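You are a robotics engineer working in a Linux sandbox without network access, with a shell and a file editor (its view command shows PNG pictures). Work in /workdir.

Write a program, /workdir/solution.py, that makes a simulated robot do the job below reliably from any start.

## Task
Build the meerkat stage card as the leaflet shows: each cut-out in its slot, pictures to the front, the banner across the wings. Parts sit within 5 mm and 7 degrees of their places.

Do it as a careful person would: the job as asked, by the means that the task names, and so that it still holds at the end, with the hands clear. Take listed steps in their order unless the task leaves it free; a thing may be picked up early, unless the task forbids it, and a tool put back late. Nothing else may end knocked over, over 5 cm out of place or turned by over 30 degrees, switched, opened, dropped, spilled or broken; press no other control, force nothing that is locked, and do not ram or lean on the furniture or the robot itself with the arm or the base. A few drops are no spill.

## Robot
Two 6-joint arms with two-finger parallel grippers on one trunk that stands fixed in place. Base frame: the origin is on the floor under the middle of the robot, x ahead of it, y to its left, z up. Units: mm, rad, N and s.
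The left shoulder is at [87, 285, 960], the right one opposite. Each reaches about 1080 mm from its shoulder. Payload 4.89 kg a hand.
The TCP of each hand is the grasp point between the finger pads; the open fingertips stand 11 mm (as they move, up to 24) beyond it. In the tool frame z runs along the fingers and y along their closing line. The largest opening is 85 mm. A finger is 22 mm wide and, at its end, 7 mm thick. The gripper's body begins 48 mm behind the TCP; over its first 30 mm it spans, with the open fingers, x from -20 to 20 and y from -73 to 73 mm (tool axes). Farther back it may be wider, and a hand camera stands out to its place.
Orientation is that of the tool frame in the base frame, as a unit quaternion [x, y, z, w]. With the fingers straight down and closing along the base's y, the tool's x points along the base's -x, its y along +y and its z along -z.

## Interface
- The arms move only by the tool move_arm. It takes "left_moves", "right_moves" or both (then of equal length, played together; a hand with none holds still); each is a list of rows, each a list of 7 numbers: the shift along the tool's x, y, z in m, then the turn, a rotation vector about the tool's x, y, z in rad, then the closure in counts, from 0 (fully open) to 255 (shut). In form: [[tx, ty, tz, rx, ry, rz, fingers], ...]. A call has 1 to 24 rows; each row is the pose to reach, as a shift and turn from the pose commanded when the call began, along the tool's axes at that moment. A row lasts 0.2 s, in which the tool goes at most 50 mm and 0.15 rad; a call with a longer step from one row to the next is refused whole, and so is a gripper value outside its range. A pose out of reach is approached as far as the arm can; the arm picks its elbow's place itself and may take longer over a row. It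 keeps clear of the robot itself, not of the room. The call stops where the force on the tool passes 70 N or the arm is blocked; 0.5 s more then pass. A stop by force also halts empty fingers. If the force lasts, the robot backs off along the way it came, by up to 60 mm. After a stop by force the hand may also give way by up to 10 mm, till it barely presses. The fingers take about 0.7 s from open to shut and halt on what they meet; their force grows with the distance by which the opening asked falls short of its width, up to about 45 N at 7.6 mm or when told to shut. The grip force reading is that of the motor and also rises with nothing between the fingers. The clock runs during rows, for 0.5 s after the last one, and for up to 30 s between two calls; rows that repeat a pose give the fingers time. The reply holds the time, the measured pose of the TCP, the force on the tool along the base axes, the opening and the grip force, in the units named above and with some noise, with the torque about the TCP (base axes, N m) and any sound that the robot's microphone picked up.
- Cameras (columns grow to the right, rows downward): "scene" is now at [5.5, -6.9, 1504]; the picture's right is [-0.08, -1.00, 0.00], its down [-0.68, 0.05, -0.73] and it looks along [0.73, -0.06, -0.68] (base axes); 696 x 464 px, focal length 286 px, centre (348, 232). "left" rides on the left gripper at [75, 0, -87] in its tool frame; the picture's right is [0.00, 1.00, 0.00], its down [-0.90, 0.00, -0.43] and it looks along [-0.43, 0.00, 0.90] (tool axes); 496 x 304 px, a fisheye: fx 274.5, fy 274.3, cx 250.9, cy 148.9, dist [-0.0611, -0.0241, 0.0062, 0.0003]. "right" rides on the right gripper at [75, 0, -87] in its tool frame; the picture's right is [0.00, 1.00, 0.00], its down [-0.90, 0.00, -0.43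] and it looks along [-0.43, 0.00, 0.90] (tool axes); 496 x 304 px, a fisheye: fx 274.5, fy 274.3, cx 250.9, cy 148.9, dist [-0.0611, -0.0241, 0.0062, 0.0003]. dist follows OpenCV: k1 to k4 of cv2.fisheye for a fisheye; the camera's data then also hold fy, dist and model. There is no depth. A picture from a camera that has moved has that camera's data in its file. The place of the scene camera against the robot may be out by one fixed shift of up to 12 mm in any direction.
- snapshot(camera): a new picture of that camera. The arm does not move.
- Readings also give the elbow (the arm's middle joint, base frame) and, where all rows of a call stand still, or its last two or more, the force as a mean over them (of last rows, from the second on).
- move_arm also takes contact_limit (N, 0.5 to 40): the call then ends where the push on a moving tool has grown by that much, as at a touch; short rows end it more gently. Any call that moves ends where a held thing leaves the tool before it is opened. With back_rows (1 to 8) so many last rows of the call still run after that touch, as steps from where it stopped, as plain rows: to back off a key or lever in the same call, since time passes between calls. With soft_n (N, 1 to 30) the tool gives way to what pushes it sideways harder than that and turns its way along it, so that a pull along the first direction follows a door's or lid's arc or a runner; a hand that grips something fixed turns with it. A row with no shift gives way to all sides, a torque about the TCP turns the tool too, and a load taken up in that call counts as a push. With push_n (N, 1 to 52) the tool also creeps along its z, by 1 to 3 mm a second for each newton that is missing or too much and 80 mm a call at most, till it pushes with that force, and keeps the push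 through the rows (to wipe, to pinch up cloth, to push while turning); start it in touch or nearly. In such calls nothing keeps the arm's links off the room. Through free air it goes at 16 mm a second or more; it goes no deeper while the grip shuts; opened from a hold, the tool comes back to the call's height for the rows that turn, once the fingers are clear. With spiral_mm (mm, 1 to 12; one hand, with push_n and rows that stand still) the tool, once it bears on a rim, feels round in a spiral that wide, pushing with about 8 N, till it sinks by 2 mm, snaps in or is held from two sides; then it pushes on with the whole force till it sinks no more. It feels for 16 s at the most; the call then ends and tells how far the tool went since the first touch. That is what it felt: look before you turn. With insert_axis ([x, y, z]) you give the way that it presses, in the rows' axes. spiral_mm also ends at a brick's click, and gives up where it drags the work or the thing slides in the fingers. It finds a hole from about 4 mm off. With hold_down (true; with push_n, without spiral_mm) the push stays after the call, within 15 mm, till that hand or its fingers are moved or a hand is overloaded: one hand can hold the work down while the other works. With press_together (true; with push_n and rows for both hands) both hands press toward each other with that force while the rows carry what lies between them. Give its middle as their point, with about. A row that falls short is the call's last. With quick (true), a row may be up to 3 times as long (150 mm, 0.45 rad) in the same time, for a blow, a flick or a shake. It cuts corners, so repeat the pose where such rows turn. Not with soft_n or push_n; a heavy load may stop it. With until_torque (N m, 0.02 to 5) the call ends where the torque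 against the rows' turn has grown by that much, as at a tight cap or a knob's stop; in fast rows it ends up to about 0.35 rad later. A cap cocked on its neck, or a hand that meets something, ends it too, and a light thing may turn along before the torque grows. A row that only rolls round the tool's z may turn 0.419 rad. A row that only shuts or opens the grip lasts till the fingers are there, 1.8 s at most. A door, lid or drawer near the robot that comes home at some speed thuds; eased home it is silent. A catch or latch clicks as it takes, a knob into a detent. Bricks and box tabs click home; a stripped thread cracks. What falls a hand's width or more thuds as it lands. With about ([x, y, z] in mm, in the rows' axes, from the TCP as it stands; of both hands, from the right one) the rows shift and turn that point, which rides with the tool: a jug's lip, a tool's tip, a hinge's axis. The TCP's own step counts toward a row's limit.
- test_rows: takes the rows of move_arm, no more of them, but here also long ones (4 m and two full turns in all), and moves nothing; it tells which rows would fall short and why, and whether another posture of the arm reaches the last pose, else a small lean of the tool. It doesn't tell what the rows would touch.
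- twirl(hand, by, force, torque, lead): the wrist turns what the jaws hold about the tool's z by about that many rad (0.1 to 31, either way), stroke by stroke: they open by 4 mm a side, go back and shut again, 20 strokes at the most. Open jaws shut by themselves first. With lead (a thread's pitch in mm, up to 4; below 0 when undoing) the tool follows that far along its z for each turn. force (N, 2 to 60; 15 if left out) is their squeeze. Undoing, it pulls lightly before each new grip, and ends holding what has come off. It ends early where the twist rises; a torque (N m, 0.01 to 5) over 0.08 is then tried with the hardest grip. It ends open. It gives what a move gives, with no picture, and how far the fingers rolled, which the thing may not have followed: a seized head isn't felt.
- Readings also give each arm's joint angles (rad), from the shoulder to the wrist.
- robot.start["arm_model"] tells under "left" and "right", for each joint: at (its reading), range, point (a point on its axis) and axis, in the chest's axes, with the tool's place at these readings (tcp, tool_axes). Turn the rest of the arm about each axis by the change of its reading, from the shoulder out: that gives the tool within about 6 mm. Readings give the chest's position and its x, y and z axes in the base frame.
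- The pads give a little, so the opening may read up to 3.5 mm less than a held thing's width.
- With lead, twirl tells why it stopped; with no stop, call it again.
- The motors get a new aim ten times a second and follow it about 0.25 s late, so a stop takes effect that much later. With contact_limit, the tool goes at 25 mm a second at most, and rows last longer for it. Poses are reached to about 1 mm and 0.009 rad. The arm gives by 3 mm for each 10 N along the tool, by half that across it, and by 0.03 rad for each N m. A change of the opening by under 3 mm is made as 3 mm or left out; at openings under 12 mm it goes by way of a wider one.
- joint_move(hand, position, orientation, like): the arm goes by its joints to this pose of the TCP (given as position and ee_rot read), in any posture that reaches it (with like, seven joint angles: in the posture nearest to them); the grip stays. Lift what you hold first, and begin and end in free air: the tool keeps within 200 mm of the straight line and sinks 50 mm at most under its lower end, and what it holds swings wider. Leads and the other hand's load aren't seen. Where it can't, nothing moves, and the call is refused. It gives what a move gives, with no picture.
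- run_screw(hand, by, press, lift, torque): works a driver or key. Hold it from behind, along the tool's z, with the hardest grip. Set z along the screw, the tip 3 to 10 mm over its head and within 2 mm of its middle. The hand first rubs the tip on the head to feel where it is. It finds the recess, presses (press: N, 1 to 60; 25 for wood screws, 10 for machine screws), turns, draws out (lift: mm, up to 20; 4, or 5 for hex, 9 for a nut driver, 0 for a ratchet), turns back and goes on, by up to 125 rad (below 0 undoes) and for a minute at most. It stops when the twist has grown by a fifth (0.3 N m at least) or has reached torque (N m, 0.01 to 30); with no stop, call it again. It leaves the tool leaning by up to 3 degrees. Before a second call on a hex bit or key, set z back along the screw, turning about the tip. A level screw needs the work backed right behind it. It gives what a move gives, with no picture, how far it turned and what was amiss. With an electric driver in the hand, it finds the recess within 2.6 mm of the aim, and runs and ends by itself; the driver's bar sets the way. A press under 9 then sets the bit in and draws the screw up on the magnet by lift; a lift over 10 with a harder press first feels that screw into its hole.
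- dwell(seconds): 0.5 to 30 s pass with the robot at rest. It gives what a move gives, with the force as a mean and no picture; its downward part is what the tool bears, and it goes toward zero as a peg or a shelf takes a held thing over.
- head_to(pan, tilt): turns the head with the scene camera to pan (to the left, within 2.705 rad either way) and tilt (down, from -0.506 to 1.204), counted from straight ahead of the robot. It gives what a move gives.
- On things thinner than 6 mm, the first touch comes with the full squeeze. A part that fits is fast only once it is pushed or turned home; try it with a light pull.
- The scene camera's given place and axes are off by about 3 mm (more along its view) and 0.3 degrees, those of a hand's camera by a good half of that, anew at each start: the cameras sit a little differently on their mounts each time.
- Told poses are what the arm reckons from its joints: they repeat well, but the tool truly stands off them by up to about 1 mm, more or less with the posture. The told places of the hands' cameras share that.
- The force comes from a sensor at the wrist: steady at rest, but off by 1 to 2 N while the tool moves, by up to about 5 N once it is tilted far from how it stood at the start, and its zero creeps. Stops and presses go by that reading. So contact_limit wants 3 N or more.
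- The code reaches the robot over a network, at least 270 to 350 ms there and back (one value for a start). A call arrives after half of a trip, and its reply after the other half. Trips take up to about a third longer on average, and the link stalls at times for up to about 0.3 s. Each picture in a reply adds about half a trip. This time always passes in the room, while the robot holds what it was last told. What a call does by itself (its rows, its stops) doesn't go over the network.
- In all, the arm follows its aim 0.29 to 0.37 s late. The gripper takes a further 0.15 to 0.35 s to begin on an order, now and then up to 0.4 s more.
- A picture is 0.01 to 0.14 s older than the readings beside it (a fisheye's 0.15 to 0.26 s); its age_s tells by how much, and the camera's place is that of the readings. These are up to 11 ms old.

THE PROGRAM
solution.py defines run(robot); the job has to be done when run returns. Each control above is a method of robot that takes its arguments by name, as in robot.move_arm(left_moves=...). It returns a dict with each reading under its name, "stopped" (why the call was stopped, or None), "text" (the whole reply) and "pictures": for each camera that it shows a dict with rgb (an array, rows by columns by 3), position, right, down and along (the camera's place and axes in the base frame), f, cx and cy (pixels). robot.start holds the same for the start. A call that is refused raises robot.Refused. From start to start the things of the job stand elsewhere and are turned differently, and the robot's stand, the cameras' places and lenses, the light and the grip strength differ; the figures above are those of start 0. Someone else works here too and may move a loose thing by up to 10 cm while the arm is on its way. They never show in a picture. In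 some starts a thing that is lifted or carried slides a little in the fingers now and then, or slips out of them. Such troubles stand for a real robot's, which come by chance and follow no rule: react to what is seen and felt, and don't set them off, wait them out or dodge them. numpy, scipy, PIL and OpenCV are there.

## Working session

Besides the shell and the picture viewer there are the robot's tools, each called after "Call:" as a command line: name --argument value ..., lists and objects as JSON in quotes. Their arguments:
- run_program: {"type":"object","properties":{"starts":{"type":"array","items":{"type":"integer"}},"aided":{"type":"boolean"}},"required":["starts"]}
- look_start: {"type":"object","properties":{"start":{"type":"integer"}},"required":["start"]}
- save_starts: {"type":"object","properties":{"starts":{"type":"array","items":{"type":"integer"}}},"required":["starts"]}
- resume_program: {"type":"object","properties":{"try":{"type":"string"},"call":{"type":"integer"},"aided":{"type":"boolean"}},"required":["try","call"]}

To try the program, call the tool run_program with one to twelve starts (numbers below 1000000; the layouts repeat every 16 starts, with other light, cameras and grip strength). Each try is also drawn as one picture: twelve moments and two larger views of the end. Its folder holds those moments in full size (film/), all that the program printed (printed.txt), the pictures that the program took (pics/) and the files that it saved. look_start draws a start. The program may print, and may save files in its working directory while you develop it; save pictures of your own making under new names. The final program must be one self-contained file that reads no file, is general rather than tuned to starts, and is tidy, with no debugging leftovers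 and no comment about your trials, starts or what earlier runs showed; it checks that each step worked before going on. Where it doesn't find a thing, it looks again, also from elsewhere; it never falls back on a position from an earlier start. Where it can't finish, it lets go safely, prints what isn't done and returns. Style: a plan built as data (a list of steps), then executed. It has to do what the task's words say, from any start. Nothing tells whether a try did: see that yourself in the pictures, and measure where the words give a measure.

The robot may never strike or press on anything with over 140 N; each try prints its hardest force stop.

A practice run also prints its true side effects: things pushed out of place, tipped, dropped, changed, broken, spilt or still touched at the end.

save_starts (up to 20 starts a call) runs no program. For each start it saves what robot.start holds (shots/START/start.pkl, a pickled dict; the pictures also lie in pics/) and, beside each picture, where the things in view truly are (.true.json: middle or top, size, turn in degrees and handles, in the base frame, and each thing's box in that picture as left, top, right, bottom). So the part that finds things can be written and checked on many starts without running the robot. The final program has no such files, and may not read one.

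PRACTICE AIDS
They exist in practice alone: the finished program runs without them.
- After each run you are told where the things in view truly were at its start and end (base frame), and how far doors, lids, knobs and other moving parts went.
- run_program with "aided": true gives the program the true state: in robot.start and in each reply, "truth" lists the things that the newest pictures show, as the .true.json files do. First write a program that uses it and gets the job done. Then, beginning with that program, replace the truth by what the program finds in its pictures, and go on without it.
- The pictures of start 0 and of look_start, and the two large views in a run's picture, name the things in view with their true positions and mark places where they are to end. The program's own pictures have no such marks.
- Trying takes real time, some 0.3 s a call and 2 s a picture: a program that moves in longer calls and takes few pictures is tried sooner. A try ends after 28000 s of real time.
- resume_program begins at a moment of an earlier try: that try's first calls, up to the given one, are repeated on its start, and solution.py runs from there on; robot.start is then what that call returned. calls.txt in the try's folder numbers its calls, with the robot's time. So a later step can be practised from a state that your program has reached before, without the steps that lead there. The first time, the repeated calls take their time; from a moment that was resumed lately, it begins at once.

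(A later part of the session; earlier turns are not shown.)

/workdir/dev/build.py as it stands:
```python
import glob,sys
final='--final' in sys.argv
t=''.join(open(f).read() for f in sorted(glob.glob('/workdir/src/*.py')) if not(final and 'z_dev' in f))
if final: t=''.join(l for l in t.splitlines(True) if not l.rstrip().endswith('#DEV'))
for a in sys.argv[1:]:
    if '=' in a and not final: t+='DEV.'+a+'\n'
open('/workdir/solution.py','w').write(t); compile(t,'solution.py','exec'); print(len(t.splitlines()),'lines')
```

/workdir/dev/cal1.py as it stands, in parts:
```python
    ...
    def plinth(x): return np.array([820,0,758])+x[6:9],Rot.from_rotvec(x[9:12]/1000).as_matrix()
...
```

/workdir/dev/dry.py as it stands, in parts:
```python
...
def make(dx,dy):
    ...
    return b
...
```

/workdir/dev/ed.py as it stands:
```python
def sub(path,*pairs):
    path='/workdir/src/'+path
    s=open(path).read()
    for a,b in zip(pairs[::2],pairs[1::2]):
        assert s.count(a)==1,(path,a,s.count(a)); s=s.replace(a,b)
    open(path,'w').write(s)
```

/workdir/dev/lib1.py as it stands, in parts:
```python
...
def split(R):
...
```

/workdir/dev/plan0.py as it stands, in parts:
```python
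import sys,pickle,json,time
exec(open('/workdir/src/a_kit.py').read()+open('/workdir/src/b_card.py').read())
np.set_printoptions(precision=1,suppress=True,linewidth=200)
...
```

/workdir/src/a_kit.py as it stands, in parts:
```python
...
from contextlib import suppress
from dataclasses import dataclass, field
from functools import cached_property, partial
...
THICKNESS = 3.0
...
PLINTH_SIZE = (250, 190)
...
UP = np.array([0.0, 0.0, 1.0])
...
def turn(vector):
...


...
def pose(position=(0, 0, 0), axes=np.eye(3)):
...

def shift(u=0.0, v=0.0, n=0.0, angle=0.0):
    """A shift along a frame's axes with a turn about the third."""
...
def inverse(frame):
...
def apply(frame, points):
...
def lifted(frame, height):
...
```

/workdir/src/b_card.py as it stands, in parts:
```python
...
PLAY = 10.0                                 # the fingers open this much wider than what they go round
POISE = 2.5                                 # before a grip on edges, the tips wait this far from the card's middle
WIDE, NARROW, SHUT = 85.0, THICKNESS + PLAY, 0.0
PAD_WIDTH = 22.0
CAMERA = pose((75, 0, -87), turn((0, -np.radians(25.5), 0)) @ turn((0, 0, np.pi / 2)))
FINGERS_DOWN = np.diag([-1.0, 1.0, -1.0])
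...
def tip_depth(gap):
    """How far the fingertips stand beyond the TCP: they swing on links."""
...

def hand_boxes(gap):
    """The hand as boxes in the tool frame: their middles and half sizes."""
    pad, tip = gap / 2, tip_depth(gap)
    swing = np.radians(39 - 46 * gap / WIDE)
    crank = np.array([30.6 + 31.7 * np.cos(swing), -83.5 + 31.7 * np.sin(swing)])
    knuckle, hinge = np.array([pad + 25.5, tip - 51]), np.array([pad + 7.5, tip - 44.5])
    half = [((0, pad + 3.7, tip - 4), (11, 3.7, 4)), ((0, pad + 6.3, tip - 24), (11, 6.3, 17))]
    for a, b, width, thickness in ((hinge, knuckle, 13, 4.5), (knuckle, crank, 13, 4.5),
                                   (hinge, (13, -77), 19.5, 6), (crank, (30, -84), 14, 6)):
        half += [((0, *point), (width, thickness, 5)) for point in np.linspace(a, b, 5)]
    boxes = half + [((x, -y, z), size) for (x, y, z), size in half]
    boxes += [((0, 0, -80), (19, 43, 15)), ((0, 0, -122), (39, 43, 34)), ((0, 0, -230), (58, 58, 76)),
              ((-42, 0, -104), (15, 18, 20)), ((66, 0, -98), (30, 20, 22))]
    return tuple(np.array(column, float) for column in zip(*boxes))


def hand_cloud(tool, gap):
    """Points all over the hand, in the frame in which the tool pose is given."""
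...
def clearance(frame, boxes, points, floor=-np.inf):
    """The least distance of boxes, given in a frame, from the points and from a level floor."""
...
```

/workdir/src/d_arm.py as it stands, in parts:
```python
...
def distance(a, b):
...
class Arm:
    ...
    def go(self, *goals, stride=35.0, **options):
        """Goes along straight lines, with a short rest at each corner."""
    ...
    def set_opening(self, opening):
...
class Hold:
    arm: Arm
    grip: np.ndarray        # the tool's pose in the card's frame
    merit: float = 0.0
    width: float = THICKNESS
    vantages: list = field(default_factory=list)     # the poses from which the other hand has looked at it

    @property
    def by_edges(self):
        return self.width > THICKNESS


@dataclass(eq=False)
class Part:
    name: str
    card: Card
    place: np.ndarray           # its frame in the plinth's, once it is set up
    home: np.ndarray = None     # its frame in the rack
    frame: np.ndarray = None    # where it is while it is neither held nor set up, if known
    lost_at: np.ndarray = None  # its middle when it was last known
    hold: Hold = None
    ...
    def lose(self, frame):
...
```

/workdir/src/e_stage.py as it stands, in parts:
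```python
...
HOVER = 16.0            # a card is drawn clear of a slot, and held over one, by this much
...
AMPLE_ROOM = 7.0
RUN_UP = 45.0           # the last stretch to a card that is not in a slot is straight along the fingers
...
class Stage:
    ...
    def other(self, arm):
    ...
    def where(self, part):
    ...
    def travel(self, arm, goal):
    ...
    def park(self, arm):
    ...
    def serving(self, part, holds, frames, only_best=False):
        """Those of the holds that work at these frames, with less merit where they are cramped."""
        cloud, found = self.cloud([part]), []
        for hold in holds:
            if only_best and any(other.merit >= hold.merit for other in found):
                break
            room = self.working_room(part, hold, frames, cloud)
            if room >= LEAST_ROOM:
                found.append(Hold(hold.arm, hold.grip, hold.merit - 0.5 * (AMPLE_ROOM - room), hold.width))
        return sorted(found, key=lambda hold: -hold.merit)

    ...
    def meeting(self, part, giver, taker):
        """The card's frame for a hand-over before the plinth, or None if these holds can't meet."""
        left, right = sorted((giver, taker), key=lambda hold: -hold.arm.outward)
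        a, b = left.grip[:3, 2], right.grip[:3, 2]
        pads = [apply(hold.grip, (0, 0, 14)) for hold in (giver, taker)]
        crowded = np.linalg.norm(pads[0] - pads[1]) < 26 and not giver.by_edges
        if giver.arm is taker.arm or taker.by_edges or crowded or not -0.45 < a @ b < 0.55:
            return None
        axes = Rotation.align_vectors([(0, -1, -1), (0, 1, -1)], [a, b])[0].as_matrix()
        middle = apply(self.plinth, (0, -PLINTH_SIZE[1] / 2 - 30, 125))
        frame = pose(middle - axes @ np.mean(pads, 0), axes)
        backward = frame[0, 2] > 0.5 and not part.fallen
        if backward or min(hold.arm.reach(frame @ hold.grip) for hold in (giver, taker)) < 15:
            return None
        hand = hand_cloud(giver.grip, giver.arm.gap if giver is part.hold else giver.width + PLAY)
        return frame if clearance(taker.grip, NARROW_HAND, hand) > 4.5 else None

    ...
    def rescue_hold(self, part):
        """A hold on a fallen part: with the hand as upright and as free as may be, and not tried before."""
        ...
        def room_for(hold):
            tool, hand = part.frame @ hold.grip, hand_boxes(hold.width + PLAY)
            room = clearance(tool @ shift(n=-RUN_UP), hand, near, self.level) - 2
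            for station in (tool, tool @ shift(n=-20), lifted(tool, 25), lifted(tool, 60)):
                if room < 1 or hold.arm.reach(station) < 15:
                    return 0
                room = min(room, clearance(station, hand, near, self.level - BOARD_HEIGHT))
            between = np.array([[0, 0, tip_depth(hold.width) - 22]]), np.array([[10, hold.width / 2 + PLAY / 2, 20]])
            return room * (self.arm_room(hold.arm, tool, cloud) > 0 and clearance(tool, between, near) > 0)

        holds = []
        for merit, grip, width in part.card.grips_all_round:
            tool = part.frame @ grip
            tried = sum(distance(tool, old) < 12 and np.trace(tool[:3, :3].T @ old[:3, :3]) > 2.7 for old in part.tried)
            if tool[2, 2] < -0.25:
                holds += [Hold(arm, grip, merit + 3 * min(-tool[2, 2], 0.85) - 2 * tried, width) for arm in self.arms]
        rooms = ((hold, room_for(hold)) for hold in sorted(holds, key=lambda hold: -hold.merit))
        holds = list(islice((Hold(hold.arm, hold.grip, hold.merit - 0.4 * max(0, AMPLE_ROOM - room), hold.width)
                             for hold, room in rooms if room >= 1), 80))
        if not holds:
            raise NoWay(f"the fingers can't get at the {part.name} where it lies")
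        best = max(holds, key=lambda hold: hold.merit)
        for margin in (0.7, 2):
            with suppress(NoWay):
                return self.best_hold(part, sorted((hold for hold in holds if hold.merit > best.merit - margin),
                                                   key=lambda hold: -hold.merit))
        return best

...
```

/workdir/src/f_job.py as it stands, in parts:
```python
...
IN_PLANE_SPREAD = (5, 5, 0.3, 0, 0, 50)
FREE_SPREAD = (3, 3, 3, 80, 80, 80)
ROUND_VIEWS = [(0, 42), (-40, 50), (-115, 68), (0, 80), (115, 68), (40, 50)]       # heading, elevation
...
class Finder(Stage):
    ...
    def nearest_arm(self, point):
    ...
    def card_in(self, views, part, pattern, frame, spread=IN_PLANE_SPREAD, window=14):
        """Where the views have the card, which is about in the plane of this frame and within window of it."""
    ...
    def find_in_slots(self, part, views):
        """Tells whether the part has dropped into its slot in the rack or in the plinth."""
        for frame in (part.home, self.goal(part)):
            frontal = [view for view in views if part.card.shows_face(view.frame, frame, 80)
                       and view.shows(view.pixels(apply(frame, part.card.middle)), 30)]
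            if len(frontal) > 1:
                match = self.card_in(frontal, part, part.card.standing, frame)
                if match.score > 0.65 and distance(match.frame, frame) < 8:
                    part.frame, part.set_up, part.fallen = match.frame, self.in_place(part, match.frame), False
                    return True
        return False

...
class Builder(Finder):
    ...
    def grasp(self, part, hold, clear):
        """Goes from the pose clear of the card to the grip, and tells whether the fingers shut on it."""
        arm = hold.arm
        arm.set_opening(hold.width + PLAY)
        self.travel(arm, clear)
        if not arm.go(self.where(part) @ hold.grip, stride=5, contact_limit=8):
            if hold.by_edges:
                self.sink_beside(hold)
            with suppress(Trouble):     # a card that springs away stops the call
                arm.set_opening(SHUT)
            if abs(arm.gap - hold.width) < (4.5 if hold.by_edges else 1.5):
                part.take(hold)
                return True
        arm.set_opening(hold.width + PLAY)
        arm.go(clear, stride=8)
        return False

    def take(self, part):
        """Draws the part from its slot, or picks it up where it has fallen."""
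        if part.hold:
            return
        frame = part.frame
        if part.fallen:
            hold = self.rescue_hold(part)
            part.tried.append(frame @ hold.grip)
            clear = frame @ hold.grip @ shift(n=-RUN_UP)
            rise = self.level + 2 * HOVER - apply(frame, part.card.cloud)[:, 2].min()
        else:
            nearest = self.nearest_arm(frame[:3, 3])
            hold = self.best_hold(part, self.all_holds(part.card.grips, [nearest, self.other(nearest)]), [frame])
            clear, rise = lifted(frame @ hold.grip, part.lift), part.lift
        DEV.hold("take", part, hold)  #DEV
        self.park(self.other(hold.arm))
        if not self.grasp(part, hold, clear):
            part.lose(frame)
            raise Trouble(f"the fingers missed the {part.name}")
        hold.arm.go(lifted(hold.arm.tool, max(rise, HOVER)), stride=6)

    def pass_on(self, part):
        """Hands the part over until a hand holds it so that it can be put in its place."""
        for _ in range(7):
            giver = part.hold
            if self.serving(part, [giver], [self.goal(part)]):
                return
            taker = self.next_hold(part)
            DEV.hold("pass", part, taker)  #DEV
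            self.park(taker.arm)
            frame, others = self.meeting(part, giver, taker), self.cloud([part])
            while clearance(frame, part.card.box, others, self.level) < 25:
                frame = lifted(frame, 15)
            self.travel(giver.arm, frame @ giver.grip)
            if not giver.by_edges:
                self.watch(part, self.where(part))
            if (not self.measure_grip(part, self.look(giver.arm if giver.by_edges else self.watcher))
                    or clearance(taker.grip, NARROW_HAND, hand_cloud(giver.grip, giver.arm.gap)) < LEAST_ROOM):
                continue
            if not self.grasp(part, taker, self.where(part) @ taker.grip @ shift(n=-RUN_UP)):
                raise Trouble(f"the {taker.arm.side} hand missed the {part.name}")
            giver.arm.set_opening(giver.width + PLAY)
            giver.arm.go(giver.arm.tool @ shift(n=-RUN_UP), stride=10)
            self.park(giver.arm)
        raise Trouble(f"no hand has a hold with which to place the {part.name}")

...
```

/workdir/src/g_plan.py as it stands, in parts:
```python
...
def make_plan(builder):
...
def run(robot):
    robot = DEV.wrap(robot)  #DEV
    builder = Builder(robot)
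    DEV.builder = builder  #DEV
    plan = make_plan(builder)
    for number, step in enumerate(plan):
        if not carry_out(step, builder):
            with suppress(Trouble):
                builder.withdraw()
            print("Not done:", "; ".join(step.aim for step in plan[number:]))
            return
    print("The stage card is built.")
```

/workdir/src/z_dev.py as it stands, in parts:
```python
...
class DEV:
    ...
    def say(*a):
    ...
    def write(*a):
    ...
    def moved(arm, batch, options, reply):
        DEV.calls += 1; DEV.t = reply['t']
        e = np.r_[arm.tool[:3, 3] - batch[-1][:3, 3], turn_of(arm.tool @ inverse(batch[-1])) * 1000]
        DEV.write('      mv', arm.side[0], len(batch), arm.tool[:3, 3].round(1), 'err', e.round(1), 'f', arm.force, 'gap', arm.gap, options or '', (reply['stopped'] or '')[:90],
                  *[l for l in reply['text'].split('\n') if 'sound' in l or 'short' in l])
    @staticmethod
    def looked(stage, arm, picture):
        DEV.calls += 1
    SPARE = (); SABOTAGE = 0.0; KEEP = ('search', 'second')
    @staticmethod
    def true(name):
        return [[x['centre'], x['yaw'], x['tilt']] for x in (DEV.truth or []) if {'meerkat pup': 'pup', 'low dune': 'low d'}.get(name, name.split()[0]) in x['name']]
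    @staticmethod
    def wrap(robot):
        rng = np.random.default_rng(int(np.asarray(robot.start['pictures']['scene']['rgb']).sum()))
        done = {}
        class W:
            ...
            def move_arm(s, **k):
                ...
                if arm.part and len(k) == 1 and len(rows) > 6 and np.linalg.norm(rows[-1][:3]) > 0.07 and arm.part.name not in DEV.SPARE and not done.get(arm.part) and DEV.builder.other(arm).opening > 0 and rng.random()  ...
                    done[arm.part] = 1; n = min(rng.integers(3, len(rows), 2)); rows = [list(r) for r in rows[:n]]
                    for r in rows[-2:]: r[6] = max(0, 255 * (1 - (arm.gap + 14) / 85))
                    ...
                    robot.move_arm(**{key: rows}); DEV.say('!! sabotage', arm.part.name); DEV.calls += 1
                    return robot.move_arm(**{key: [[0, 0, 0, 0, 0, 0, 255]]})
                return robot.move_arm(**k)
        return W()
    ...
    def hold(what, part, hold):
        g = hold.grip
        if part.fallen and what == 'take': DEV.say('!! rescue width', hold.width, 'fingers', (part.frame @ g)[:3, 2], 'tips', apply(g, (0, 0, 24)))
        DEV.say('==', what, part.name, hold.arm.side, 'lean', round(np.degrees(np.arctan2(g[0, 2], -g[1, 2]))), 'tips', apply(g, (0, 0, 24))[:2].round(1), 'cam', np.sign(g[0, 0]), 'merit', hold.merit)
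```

```bash
cd /workdir && python3 - <<'E'
exec(open('dev/ed.py').read())
sub('a_kit.py',"from dataclasses import dataclass, field","from dataclasses import dataclass, field, replace")
sub('b_card.py',"""def hand_boxes(gap):
""","""def scoop(side):
    \"\"\"Tips a grip on the faces about the card's edge, with one finger passing close under it.\"\"\"
    edge = shift(n=tip_depth(THICKNESS) - 12)
    return edge @ pose(axes=turn((side * np.radians(31), 0, 0))) @ shift(v=side * 5.5) @ inverse(edge)


def hand_boxes(gap):
""","""WIDE, NARROW, SHUT = 85.0, THICKNESS + PLAY, 0.0
""","""WIDE, SCOOPING, NARROW, SHUT = 85.0, 20.0, THICKNESS + PLAY, 0.0
""")
sub('d_arm.py',"""    width: float = THICKNESS
""","""    width: float = THICKNESS
    tip: int = 0            # to which side the hand is tipped to scoop up an overhanging edge, if it is
""","""        return self.width > THICKNESS
""","""        return self.width > THICKNESS

    @property
    def entry(self):
        \"\"\"The tool's pose in the card's frame before the fingers shut.\"\"\"
        return self.grip @ scoop(self.tip) if self.tip else self.grip

    @property
    def opening(self):
        return SCOOPING if self.tip else self.width + PLAY
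""")
sub('e_stage.py',"found.append(Hold(hold.arm, hold.grip, hold.merit - 0.5 * (AMPLE_ROOM - room), hold.width))",
"found.append(replace(hold, merit=hold.merit - 0.5 * (AMPLE_ROOM - room)))",
"giver.arm.gap if giver is part.hold else giver.width + PLAY)","giver.arm.gap if giver is part.hold else giver.opening)",
"""            tool, hand = part.frame @ hold.grip, hand_boxes(hold.width + PLAY)
""","""            tool, hand = part.frame @ hold.entry, hand_boxes(hold.opening)
            if hold.tip and clearance(hold.entry, hand, part.card.cloud) < 2.5:
                return 0
""","np.array([[10, hold.width / 2 + PLAY / 2, 20]])","np.array([[10, hold.opening / 2, 20]])",
"""        for merit, grip, width in part.card.grips_all_round:
            tool = part.frame @ grip
            tried = sum(distance(tool, old) < 12 and np.trace(tool[:3, :3].T @ old[:3, :3]) > 2.7 for old in part.tried)
            if tool[2, 2] < -0.25:
                holds += [Hold(arm, grip, merit + 3 * min(-tool[2, 2], 0.85) - 2 * tried, width) for arm in self.arms]
        rooms = ((hold, room_for(hold)) for hold in sorted(holds, key=lambda hold: -hold.merit))
        holds = list(islice((Hold(hold.arm, hold.grip, hold.merit - 0.4 * max(0, AMPLE_ROOM - room), hold.width)
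                             for hold, room in rooms if room >= 1), 80))
""","""        for (merit, grip, width), tip in product(part.card.grips_all_round, (0, 1, -1)):
            tool = part.frame @ Hold(None, grip, tip=tip).entry
            if tool[2, 2] < -0.25 and (width == THICKNESS or not tip):
                tried = sum(distance(tool, old) < 12 and np.trace(tool[:3, :3].T @ old[:3, :3]) > 2.7
                            for old in part.tried)
                merit += 3 * min(-tool[2, 2], 0.85) - 2 * tried - 8 * abs(tip)
                holds += [Hold(arm, grip, merit, width, tip) for arm in self.arms]
        rooms = ((hold, room_for(hold)) for hold in sorted(holds, key=lambda hold: -hold.merit))
        holds = list(islice((replace(hold, merit=hold.merit - 0.4 * max(0, AMPLE_ROOM - room))
                             for hold, room in rooms if room >= 1), 80))
""")
sub('f_job.py',"""        arm.set_opening(hold.width + PLAY)
        self.travel(arm, clear)
        if not arm.go(self.where(part) @ hold.grip, stride=5, contact_limit=8):
""","""        arm.set_opening(hold.opening)
        self.travel(arm, clear)
        if not arm.go(self.where(part) @ hold.entry, stride=5, contact_limit=8):
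""","""            if abs(arm.gap - hold.width) < (4.5 if hold.by_edges else 1.5):
                part.take(hold)
                return True
        arm.set_opening(hold.width + PLAY)
""","""            leeway = 4.5 if hold.by_edges else 1.5
            if -leeway < arm.gap - hold.width < leeway + 10 * abs(hold.tip):
                part.take(hold)
                return True
        arm.set_opening(hold.opening)
""","""    def take(self, part):
""","""    def slide_out(self, part):
        \"\"\"Draws a card that lies flat on the boards part way over the front edge of the empty plinth.\"\"\"
        frame, card = part.frame, part.card
        part.lose(frame)
        if (abs(frame[2, 2]) < 0.95 or apply(frame, card.cloud)[:, 2].max() < self.level
                or any(other.set_up for other in self.parts)):
            return
        arm, (u, v, _) = self.nearest_arm(part.lost_at), apply(inverse(self.plinth), part.lost_at)
        askew = (np.arctan2(*(inverse(self.plinth) @ frame)[1::-1, 0]) + np.pi / 2) % np.pi - np.pi / 2
        leaning = pose(axes=turn((0, -0.4, 0)) @ FINGERS_DOWN) @ shift(n=-tip_depth(40))
        above = shift(*part.lost_at + 25 * UP, askew / 2) @ leaning
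        self.park(self.other(arm))
        arm.set_opening(40)
        self.travel(arm, above)
        arm.go(lifted(above, -30), stride=3, contact_limit=4)
        for way, angle in (((-u, 0, 0), 0), ((0, 18 - PLINTH_SIZE[1] / 2 - v, 0), -askew)):
            start = part.lost_at
            part.lost_at = start + self.plinth[:3, :3] @ way
            arm.go(shift(*part.lost_at, angle) @ pose(-start) @ arm.tool, stride=12, push_n=6)
        arm.go(lifted(arm.tool, 25), stride=8)

    def take(self, part):
""","""            hold = self.rescue_hold(part)
            part.tried.append(frame @ hold.grip)
            clear = frame @ hold.grip @ shift(n=-RUN_UP)
            rise = self.level + 2 * HOVER - apply(frame, part.card.cloud)[:, 2].min()
""","""            try:
                hold = self.rescue_hold(part)
            except NoWay:
                self.slide_out(part)
                raise
            part.tried.append(frame @ hold.entry)
            clear, held = frame @ hold.entry @ shift(n=-RUN_UP), frame @ hold.entry @ inverse(hold.grip)
            rise = self.level + 2 * HOVER - apply(held, part.card.cloud)[:, 2].min()
""","giver.arm.set_opening(giver.width + PLAY)","giver.arm.set_opening(giver.opening)",
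"""                match = self.card_in(frontal, part, part.card.standing, frame)
""","""                match = self.card_in(frontal, part, part.card.standing, frame, LEANING_SPREAD)
""","""FREE_SPREAD = (3""","""LEANING_SPREAD = (5, 5, 0.5, 40, 0, 50)
FREE_SPREAD = (3""")
sub('g_plan.py',"""    plan = make_plan(builder)
""","""    plan = make_plan(builder)
    plan = plan[:4 + DEV.PARTS] + plan[-1:]  #DEV
""")
sub('z_dev.py',"SPARE = ();","PARTS = 16; SPARE = ();","'rescue' ,","", ) if 0 else sub('z_dev.py',"SPARE = ();","PARTS = 16; SPARE = ();","DEV.say('!! rescue width', hold.width,","DEV.say('!! rescue width', hold.width, 'tip', hold.tip,")
E
cat > dev/t21.py <<'E'
exec(open('/workdir/dev/dry.py').read().split("if __name__")[0])
DEV.hold=lambda *a:None
for dx,dy in [(0,0),(50,50),(0,-50)]:
  for face,rot,over in product((1,-1),(0,np.pi),(18,)):
    b=make(dx,dy); p=b.parts[0]; p.fallen=True
    p.frame=b.plinth@shift(0,over-95,1.5,rot)@pose(axes=np.diag([face,1,face]))@pose(-p.card.middle)
    t=time.time()
    try:
        h=b.rescue_hold(p); tool=p.frame@h.entry
        print(dx,dy,face,round(rot),h.arm.side,h.tip,'m%.1f'%h.merit,tool[:3,2],apply(h.grip,(0,0,24)).round(),'low %.1f'%(hand_cloud(tool,h.opening)[:,2].min()-740),'%.0fs'%(time.time()-t),end=' ')
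        DEV.hold=hold
        for a in (b.take,b.pass_on,b.line_up,b.insert): a(p)
        print()
    except Trouble as e: print(dx,dy,face,rot,e,'%.0fs'%(time.time()-t))
E
timeout 550 python3 dev/t21.py
```

```text
0 0 1 0 right 1 m-12.0 [ 0.66 -0.55 -0.52] [  1. -11.   0.] low 2.3 3s take sky r 140 [  1 -11] -12.0 | pass sky l 30 [-3 96] -0.2 | 
0 0 1 3 left 1 m-11.1 [ 0.66  0.55 -0.52] [  4. 109.   0.] low 2.3 3s take sky l 40 [  4 109] -11.1 | 
0 0 -1 0 left 1 m-12.0 [ 0.66  0.55 -0.52] [  1. -11.   0.] low 2.3 4s take sky l 140 [  1 -11] -12.0 | pass sky r 70 [-66 103] -3.9 | pass sky l 10 [-38  93] -3.1 | 
0 0 -1 3 right -1 m-11.1 [ 0.66 -0.55 -0.52] [  4. 109.   0.] low 2.3 4s take sky r 40 [  4 109] -11.1 | pass sky l -70 [ 73 100] -4.2 | pass sky r -10 [35 93] -3.1 | 
50 50 1 0 right 1 m-12.0 [ 0.66 -0.55 -0.52] [  1. -11.   0.] low 2.3 3s take sky r 140 [  1 -11] -12.0 | pass sky l 40 [ 1 98] -2.1 | 
50 50 1 3 left 1 m-13.1 [ 0.66  0.55 -0.52] [  4. 109.   0.] low 2.3 3s take sky l 40 [  4 109] -13.1 | 
50 50 -1 0 left 1 m-12.0 [ 0.66  0.55 -0.52] [  1. -11.   0.] low 2.3 4s take sky l 140 [  1 -11] -12.0 | pass sky r 80 [-81  53] -5.4 | pass sky l 20 [-90  86] -6.4 | 
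50 50 -1 3 right -1 m-11.1 [ 0.66 -0.55 -0.52] [  4. 109.   0.] low 2.3 4s take sky r 40 [  4 109] -11.1 | pass sky l 140 [ 7 -4] -2.0 | pass sky r 80 [-81  53] -5.4 | pass sky l 20 [-90  86] -6.4 | 
0 -50 1 0 left 1 m-12.2 [ 0.66  0.55 -0.52] [  4. -11.   0.] low 2.3 3s take sky l -140 [  4 -11] -12.2 | pass sky r -30 [-2 95] 0.0 | 
0 -50 1 3 left 1 m-11.1 [ 0.66  0.55 -0.52] [  4. 109.   0.] low 2.3 2s take sky l 40 [  4 109] -11.1 | 
0 -50 -1 0 left 1 m-13.5 [ 0.43  0.74 -0.52] [-35.  -9.   0.] low 2.3 4s take sky l 120 [-35  -9] -13.5 | pass sky r 10 [91 87] -4.8 | 
0 -50 -1 3 right -1 m-11.1 [ 0.66 -0.55 -0.52] [  4. 109.   0.] low 2.3 4s take sky r 40 [  4 109] -11.1 | pass sky l -70 [ 73 100] -4.2 | pass sky r -10 [ 5 93] -1.2 | 
```

```bash
cd /workdir && python3 - <<'E'
exec(open('dev/ed.py').read())
sub('z_dev.py',"min(rng.integers(3, len(rows), 2))","min(rng.integers(DEV.FIRST, len(rows), DEV.DRAWS))","PARTS = 16;","PARTS = 16; FIRST = 3; DRAWS = 2;")
E
python3 dev/build.py SABOTAGE=1 PARTS=1 FIRST=5 DRAWS=1
```

```text
1886 lines
```

Call:
run_program --starts '[208,209,212,213,214,217]' --aided true

```text
start 208: the program ran to its end; ended at 226 s after 108 calls; force stops 0; side effects: none; picture: runs/025_start208/film.png
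truly, at the start (base frame, mm): sky panel middle [915.0, 275.0, 807.0], turned -90.0 degrees; sun cut-out middle [860.0, 235.0, 800.0], turned -90.0 degrees; high dune cut-out middle [805.0, -335.0, 777.0], turned -90.0 degrees; low dune cut-out middle [750.0, 230.0, 772.0], turned -90.0 degrees; tree cut-out middle [860.0, -240.0, 793.0], turned -90.0 degrees; termite mound cut-out middle [805.0, 275.0, 781.0], turned -90.0 degrees; trotting meerkat cut-out middle [750.0, 330.0, 777.0], turned -90.0 degrees; standing meerkat cut-out middle [805.0, 337.0, 790.0], turned -90.0 degrees; meerkat pup cut-out middle [695.0, 213.0, 771.0], turned -90.0 degrees; grass cut-out middle [695.0, 335.0, 762.0], turned -90.0 degrees; grass cut-out middle [805.0, -225.0, 762.0], turned -90.0 degrees; boulder cut-out middle [695.0, 275.0, 762.0], turned -90.0 degrees; aloe cut-out middle [805.0, 213.0, 768.0], turned -90.0 degrees; purple wing middle [860.0, 335.0, 811.0], turned -90.0 degrees; purple wing middle [860.0, -350.0, 811.0], turned -90.0 degrees; greeting banner middle [750.0, -295.0, 763.0], turned -90.0 degrees
truly, at the end (base frame, mm): sky panel middle [896.0, 0.0, 807.0], turned -90.0 degrees; sun cut-out middle [860.0, 235.0, 800.0], turned -90.0 degrees; high dune cut-out middle [805.0, -335.0, 777.0], turned -90.0 degrees; low dune cut-out middle [750.0, 230.0, 772.0], turned -90.0 degrees; tree cut-out middle [860.0, -240.0, 793.0], turned -90.0 degrees; termite mound cut-out middle [805.0, 275.0, 781.0], turned -90.0 degrees; trotting meerkat cut-out middle [750.0, 330.0, 777.0], turned -90.0 degrees; standing meerkat cut-out middle [805.0, 337.0, 790.0], turned -90.0 degrees; meerkat pup cut-out middle [695.0, 213.0, 771.0], turned -90.0 degrees; grass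 cut-out middle [695.0, 335.0, 762.0], turned -90.0 degrees; grass cut-out middle [805.0, -225.0, 762.0], turned -90.0 degrees; boulder cut-out middle [695.0, 275.0, 762.0], turned -90.0 degrees; aloe cut-out middle [805.0, 213.0, 768.0], turned -90.0 degrees; purple wing middle [860.0, 335.0, 811.0], turned -90.0 degrees; purple wing middle [860.0, -350.0, 811.0], turned -90.0 degrees; greeting banner middle [750.0, -295.0, 763.0], turned -90.0 degrees
set up the sky: the left arm did not get through: it fell short
set up the sky: the sky has shifted in the fingers
The stage card is built.

start 209: the program ran to its end; ended at 179 s after 79 calls; force stops 0; side effects: none; picture: runs/025_start209/film.png
truly, at the start (base frame, mm): sky panel middle [915.0, 275.0, 807.0], turned -90.0 degrees; sun cut-out middle [860.0, 235.0, 800.0], turned -90.0 degrees; high dune cut-out middle [805.0, -335.0, 777.0], turned -90.0 degrees; low dune cut-out middle [750.0, 230.0, 772.0], turned -90.0 degrees; tree cut-out middle [860.0, -240.0, 793.0], turned -90.0 degrees; termite mound cut-out middle [805.0, 275.0, 781.0], turned -90.0 degrees; trotting meerkat cut-out middle [750.0, 330.0, 777.0], turned -90.0 degrees; standing meerkat cut-out middle [805.0, 337.0, 790.0], turned -90.0 degrees; meerkat pup cut-out middle [695.0, 213.0, 771.0], turned -90.0 degrees; grass cut-out middle [695.0, 335.0, 762.0], turned -90.0 degrees; grass cut-out middle [805.0, -225.0, 762.0], turned -90.0 degrees; boulder cut-out middle [695.0, 275.0, 762.0], turned -90.0 degrees; aloe cut-out middle [805.0, 213.0, 768.0], turned -90.0 degrees; purple wing middle [860.0, 335.0, 811.0], turned -90.0 degrees; purple wing middle [860.0, -350.0, 811.0], turned -90.0 degrees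; greeting banner middle [750.0, -295.0, 763.0], turned -90.0 degrees
truly, at the end (base frame, mm): sky panel middle [898.0, 0.0, 807.0], turned -90.0 degrees; sun cut-out middle [860.0, 235.0, 800.0], turned -90.0 degrees; high dune cut-out middle [805.0, -335.0, 777.0], turned -90.0 degrees; low dune cut-out middle [750.0, 230.0, 772.0], turned -90.0 degrees; tree cut-out middle [860.0, -240.0, 793.0], turned -90.0 degrees; termite mound cut-out middle [805.0, 275.0, 781.0], turned -90.0 degrees; trotting meerkat cut-out middle [750.0, 330.0, 777.0], turned -90.0 degrees; standing meerkat cut-out middle [805.0, 337.0, 790.0], turned -90.0 degrees; meerkat pup cut-out middle [695.0, 213.0, 771.0], turned -90.0 degrees; grass cut-out middle [695.0, 335.0, 762.0], turned -90.0 degrees; grass cut-out middle [805.0, -225.0, 762.0], turned -90.0 degrees; boulder cut-out middle [695.0, 275.0, 762.0], turned -90.0 degrees; aloe cut-out middle [805.0, 213.0, 768.0], turned -90.0 degrees; purple wing middle [860.0, 335.0, 811.0], turned -90.0 degrees; purple wing middle [860.0, -350.0, 811.0], turned -90.0 degrees; greeting banner middle [750.0, -295.0, 763.0], turned -90.0 degrees
set up the sky: the sky has shifted in the fingers
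The stage card is built.

start 212: the program ran to its end; ended at 185 s after 80 calls; force stops 0; side effects: none; picture: runs/025_start212/film.png
truly, at the start (base frame, mm): sky panel middle [965.0, 325.0, 807.0], turned -90.0 degrees; sun cut-out middle [910.0, 285.0, 800.0], turned -90.0 degrees; high dune cut-out middle [855.0, -285.0, 777.0], turned -90.0 degrees; low dune cut-out middle [800.0, 280.0, 772.0], turned -90.0 degrees; tree cut-out middle [910.0, -190.0, 793.0], turned -90.0 degrees; termite mound cut-out middle [855.0, 325.0, 781.0], turned -90.0 degrees; trotting meerkat cut-out middle [800.0, 380.0, 777.0], turned -90.0 degrees; standing meerkat cut-out middle [855.0, 387.0, 790.0], turned -90.0 degrees; meerkat pup cut-out middle [745.0, 263.0, 771.0], turned -90.0 degrees; grass cut-out middle [745.0, 385.0, 762.0], turned -90.0 degrees; grass cut-out middle [855.0, -175.0, 762.0], turned -90.0 degrees; boulder cut-out middle [745.0, 325.0, 762.0], turned -90.0 degrees; aloe cut-out middle [855.0, 263.0, 768.0], turned -90.0 degrees; purple wing middle [910.0, 385.0, 811.0], turned -90.0 degrees; purple wing middle [910.0, -300.0, 811.0], turned -90.0 degrees; greeting banner middle [800.0, -245.0, 763.0], turned -90.0 degrees
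truly, at the end (base frame, mm): sky panel middle [948.0, 50.0, 807.0], turned -90.0 degrees; sun cut-out middle [910.0, 285.0, 800.0], turned -90.0 degrees; high dune cut-out middle [855.0, -285.0, 777.0], turned -90.0 degrees; low dune cut-out middle [800.0, 280.0, 772.0], turned -90.0 degrees; tree cut-out middle [910.0, -190.0, 793.0], turned -90.0 degrees; termite mound cut-out middle [855.0, 325.0, 781.0], turned -90.0 degrees; trotting meerkat cut-out middle [800.0, 380.0, 777.0], turned -90.0 degrees; standing meerkat cut-out middle [855.0, 387.0, 790.0], turned -90.0 degrees; meerkat pup cut-out middle [745.0, 263.0, 771.0], turned -90.0 degrees; grass cut-out middle [745.0, 385.0, 762.0], turned -90.0 degrees; grass cut-out middle [855.0, -175.0, 762.0], turned -90.0 degrees; boulder cut-out middle [745.0, 325.0, 762.0], turned -90.0 degrees; aloe cut-out middle [855.0, 263.0, 768.0], turned -90.0 degrees; purple wing middle [910.0, 385.0, 811.0], turned -90.0 degrees; purple wing middle [910.0, -300.0, 811.0], turned -90.0 degrees; greeting banner middle [800.0, -245.0, 763.0], turned -90.0 degrees
set up the sky: the left arm did not get through: it fell short
set up the sky: the sky has shifted in the fingers
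The stage card is built.

start 213: the program ran to its end; ended at 184 s after 79 calls; force stops 0; side effects: none; picture: runs/025_start213/film.png
truly, at the start (base frame, mm): sky panel middle [915.0, 325.0, 807.0], turned -90.0 degrees; sun cut-out middle [860.0, 285.0, 800.0], turned -90.0 degrees; high dune cut-out middle [805.0, -285.0, 777.0], turned -90.0 degrees; low dune cut-out middle [750.0, 280.0, 772.0], turned -90.0 degrees; tree cut-out middle [860.0, -190.0, 793.0], turned -90.0 degrees; termite mound cut-out middle [805.0, 325.0, 781.0], turned -90.0 degrees; trotting meerkat cut-out middle [750.0, 380.0, 777.0], turned -90.0 degrees; standing meerkat cut-out middle [805.0, 387.0, 790.0], turned -90.0 degrees; meerkat pup cut-out middle [695.0, 263.0, 771.0], turned -90.0 degrees; grass cut-out middle [695.0, 385.0, 762.0], turned -90.0 degrees; grass cut-out middle [805.0, -175.0, 762.0], turned -90.0 degrees; boulder cut-out middle [695.0, 325.0, 762.0], turned -90.0 degrees; aloe cut-out middle [805.0, 263.0, 768.0], turned -90.0 degrees; purple wing middle [860.0, 385.0, 811.0], turned -90.0 degrees; purple wing middle [860.0, -300.0, 811.0], turned -90.0 degrees; greeting banner middle [750.0, -245.0, 763.0], turned -90.0 degrees
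truly, at the end (base frame, mm): sky panel middle [898.0, 50.0, 807.0], turned -90.0 degrees; sun cut-out middle [860.0, 285.0, 800.0], turned -90.0 degrees; high dune cut-out middle [805.0, -285.0, 777.0], turned -90.0 degrees; low dune cut-out middle [750.0, 280.0, 772.0], turned -90.0 degrees; tree cut-out middle [860.0, -190.0, 793.0], turned -90.0 degrees; termite mound cut-out middle [805.0, 325.0, 781.0], turned -90.0 degrees; trotting meerkat cut-out middle [750.0, 380.0, 777.0], turned -90.0 degrees; standing meerkat cut-out middle [805.0, 387.0, 790.0], turned -90.0 degrees; meerkat pup cut-out middle [695.0, 263.0, 771.0], turned -90.0 degrees; grass cut-out middle [695.0, 385.0, 762.0], turned -90.0 degrees; grass cut-out middle [805.0, -175.0, 762.0], turned -90.0 degrees; boulder cut-out middle [695.0, 325.0, 762.0], turned -90.0 degrees; aloe cut-out middle [805.0, 263.0, 768.0], turned -90.0 degrees; purple wing middle [860.0, 385.0, 811.0], turned -90.0 degrees; purple wing middle [860.0, -300.0, 811.0], turned -90.0 degrees; greeting banner middle [750.0, -245.0, 763.0], turned -90.0 degrees
set up the sky: the sky has shifted in the fingers
The stage card is built.

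start 214: the program ran to its end; ended at 181 s after 82 calls; force stops 0; side effects: none; picture: runs/025_start214/film.png
truly, at the start (base frame, mm): sky panel middle [915.0, 225.0, 807.0], turned -90.0 degrees; sun cut-out middle [860.0, 185.0, 800.0], turned -90.0 degrees; high dune cut-out middle [805.0, -385.0, 777.0], turned -90.0 degrees; low dune cut-out middle [750.0, 180.0, 772.0], turned -90.0 degrees; tree cut-out middle [860.0, -290.0, 793.0], turned -90.0 degrees; termite mound cut-out middle [805.0, 225.0, 781.0], turned -90.0 degrees; trotting meerkat cut-out middle [750.0, 280.0, 777.0], turned -90.0 degrees; standing meerkat cut-out middle [805.0, 287.0, 790.0], turned -90.0 degrees; meerkat pup cut-out middle [695.0, 163.0, 771.0], turned -90.0 degrees; grass cut-out middle [695.0, 285.0, 762.0], turned -90.0 degrees; grass cut-out middle [805.0, -275.0, 762.0], turned -90.0 degrees; boulder cut-out middle [695.0, 225.0, 762.0], turned -90.0 degrees; aloe cut-out middle [805.0, 163.0, 768.0], turned -90.0 degrees; purple wing middle [860.0, 285.0, 811.0], turned -90.0 degrees; purple wing middle [860.0, -400.0, 811.0], turned -90.0 degrees; greeting banner middle [750.0, -345.0, 763.0], turned -90.0 degrees
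truly, at the end (base frame, mm): sky panel middle [898.0, -50.0, 807.0], turned -90.0 degrees; sun cut-out middle [860.0, 185.0, 800.0], turned -90.0 degrees; high dune cut-out middle [805.0, -385.0, 777.0], turned -90.0 degrees; low dune cut-out middle [750.0, 180.0, 772.0], turned -90.0 degrees; tree cut-out middle [860.0, -290.0, 793.0], turned -90.0 degrees; termite mound cut-out middle [805.0, 225.0, 781.0], turned -90.0 degrees; trotting meerkat cut-out middle [750.0, 280.0, 777.0], turned -90.0 degrees; standing meerkat cut-out middle [805.0, 287.0, 790.0], turned -90.0 degrees; meerkat pup cut-out middle [695.0, 163.0, 771.0], turned -90.0 degrees; grass cut-out middle [695.0, 285.0, 762.0], turned -90.0 degrees; grass cut-out middle [805.0, -275.0, 762.0], turned -90.0 degrees; boulder cut-out middle [695.0, 225.0, 762.0], turned -90.0 degrees; aloe cut-out middle [805.0, 163.0, 768.0], turned -90.0 degrees; purple wing middle [860.0, 285.0, 811.0], turned -90.0 degrees; purple wing middle [860.0, -400.0, 811.0], turned -90.0 degrees; greeting banner middle [750.0, -345.0, 763.0], turned -90.0 degrees
set up the sky: the left arm did not get through: it fell short
set up the sky: the sky has shifted in the fingers
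The stage card is built.

start 217: the program ran to its end; ended at 914 s after 298 calls; force stops 0; side effects: none; picture: runs/025_start217/film.png
truly, at the start (base frame, mm): sky panel middle [965.0, 275.0, 807.0], turned -90.0 degrees; sun cut-out middle [910.0, 235.0, 800.0], turned -90.0 degrees; high dune cut-out middle [855.0, -335.0, 777.0], turned -90.0 degrees; low dune cut-out middle [800.0, 230.0, 772.0], turned -90.0 degrees; tree cut-out middle [910.0, -240.0, 793.0], turned -90.0 degrees; termite mound cut-out middle [855.0, 275.0, 781.0], turned -90.0 degrees; trotting meerkat cut-out middle [800.0, 330.0, 777.0], turned -90.0 degrees; standing meerkat cut-out middle [855.0, 337.0, 790.0], turned -90.0 degrees; meerkat pup cut-out middle [745.0, 213.0, 771.0], turned -90.0 degrees; grass cut-out middle [745.0, 335.0, 762.0], turned -90.0 degrees; grass cut-out middle [855.0, -225.0, 762.0], turned -90.0 degrees; boulder cut-out middle [745.0, 275.0, 762.0], turned -90.0 degrees; aloe cut-out middle [855.0, 213.0, 768.0], turned -90.0 degrees; purple wing middle [910.0, 335.0, 811.0], turned -90.0 degrees; purple wing middle [910.0, -350.0, 811.0], turned -90.0 degrees; greeting banner middle [800.0, -295.0, 763.0], turned -90.0 degrees
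truly, at the end (base frame, mm): sky panel middle [1020.0, 12.0, 751.0], turned -91.0 degrees; sun cut-out middle [910.0, 235.0, 800.0], turned -90.0 degrees; high dune cut-out middle [855.0, -335.0, 777.0], turned -90.0 degrees; low dune cut-out middle [800.0, 230.0, 772.0], turned -90.0 degrees; tree cut-out middle [910.0, -240.0, 793.0], turned -90.0 degrees; termite mound cut-out middle [855.0, 275.0, 781.0], turned -90.0 degrees; trotting meerkat cut-out middle [800.0, 330.0, 777.0], turned -90.0 degrees; standing meerkat cut-out middle [855.0, 337.0, 790.0], turned -90.0 degrees; meerkat pup cut-out middle [745.0, 213.0, 771.0], turned -90.0 degrees; grass cut-out middle [745.0, 335.0, 762.0], turned -90.0 degrees; grass cut-out middle [855.0, -225.0, 762.0], turned -90.0 degrees; boulder cut-out middle [745.0, 275.0, 762.0], turned -90.0 degrees; aloe cut-out middle [855.0, 213.0, 768.0], turned -90.0 degrees; purple wing middle [910.0, 335.0, 811.0], turned -90.0 degrees; purple wing middle [910.0, -350.0, 811.0], turned -90.0 degrees; greeting banner middle [800.0, -295.0, 763.0], turned -90.0 degrees
set up the sky: the sky slipped out of the fingers
set up the sky: the left hand has no free way
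set up the sky: the left hand has no free way
set up the sky: the left hand has no free way
set up the sky: the left hand has no free way
set up the sky: the left hand has no free way
set up the sky: the left hand has no free way
set up the sky: the left hand has no free way
set up the sky: the left hand has no free way
set up the sky: the left hand has no free way
Not done: set up the sky; take the hands clear
```

```bash
cd /workdir && python3 - <<'E'
exec(open('dev/ed.py').read())
s=open('src/f_job.py').read()
a=s.index('    def slide_out'); b=s.index('    def take(self')
s=s[:a]+'''    def slide_out(self, part):
        """Draws a card that lies on the boards onto the empty plinth, or from there part way over its front edge."""
        frame, middle = part.frame, apply(part.frame, part.card.middle)
        part.lose(frame)
        if (abs(frame[2, 2]) < 0.95 or apply(frame, part.card.cloud)[:, 2].max() < self.level
                or any(other.set_up for other in self.parts)):
            return
        if (np.abs(apply(inverse(self.plinth), middle)[:2]) < np.divide(PLINTH_SIZE, 2) - 15).all():
            askew = (np.arctan2(*(inverse(self.plinth) @ frame)[1::-1, 0]) + np.pi / 2) % np.pi - np.pi / 2
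            spot, goal = middle, apply(self.plinth, (0, 18 - PLINTH_SIZE[1] / 2, 0))
        else:
            askew, spot, goal = 0, middle - 38 * self.plinth[:3, 1], apply(self.plinth, (0, 10, 0))
        arm = self.nearest_arm(spot)
        bearing = np.arctan2(*(spot - arm.base)[1::-1]) if not askew else askew / 2
        above = shift(*spot + 28 * UP, bearing) @ pose(axes=turn((0, -0.55, 0)) @ FINGERS_DOWN) @ shift(n=-22)
        self.park(self.other(arm))
        arm.set_opening(40)
        self.travel(arm, above)
        arm.go(lifted(above, -35), stride=3, contact_limit=4)
        part.lost_at = goal
        arm.go(shift(*goal[:2], 0, -askew) @ shift(*-middle[:2]) @ arm.tool, stride=12, push_n=4)
        arm.go(lifted(arm.tool, 25), stride=8)

'''+s[b:]
open('src/f_job.py','w').write(s)
sub('z_dev.py',"""                    return robot.move_arm(**{key: [[0, 0, 0, 0, 0, 0, 255]]})
""","""                    if arm.part.name == 'sky':
                        robot.move_arm(**{key: [[0, 0, -0.03, 0, 0, 0, rows[-1][6]], [0, 0, -0.06, 0, 0, 0, rows[-1][6]]]}); DEV.calls += 1
                    return robot.move_arm(**{key: [[0, 0, 0, 0, 0, 0, 255]]})
""")
E
python3 dev/build.py SABOTAGE=1 PARTS=1 FIRST=5 DRAWS=1; python3 dev/res.py 025_start217 | cut -c1-500
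```

```text
1890 lines
# 025_start217 [294 908s 
  sky: <51 take l 50> **57 sabotage sky **59 T:sky slipped out of the fingers (0.29 3 14 293) (0.35 -24 10 -208) **73 guess 0.65 0.86 [1019 12 751] [ 0. -0.15 0.99] **85 guess 0.64 0.87 [1019 12 750] [ 0. -0.15 0.99] **85 true [[[1020, 12, 751], -91, 99]] **86 T:left hand has no free way (0.23 26 32 10) (0.34 -35 -0 -25) **99 guess 0.69 0.81 [1019 12 750] [ 0. -0.15 0.99] **111 guess 0.65 0.85 [1019 12 750] [ 0. -0.15 0.99] **111 true [[[1020, 12, 751], -91, 99]] **112 T:left hand has no free wa
```

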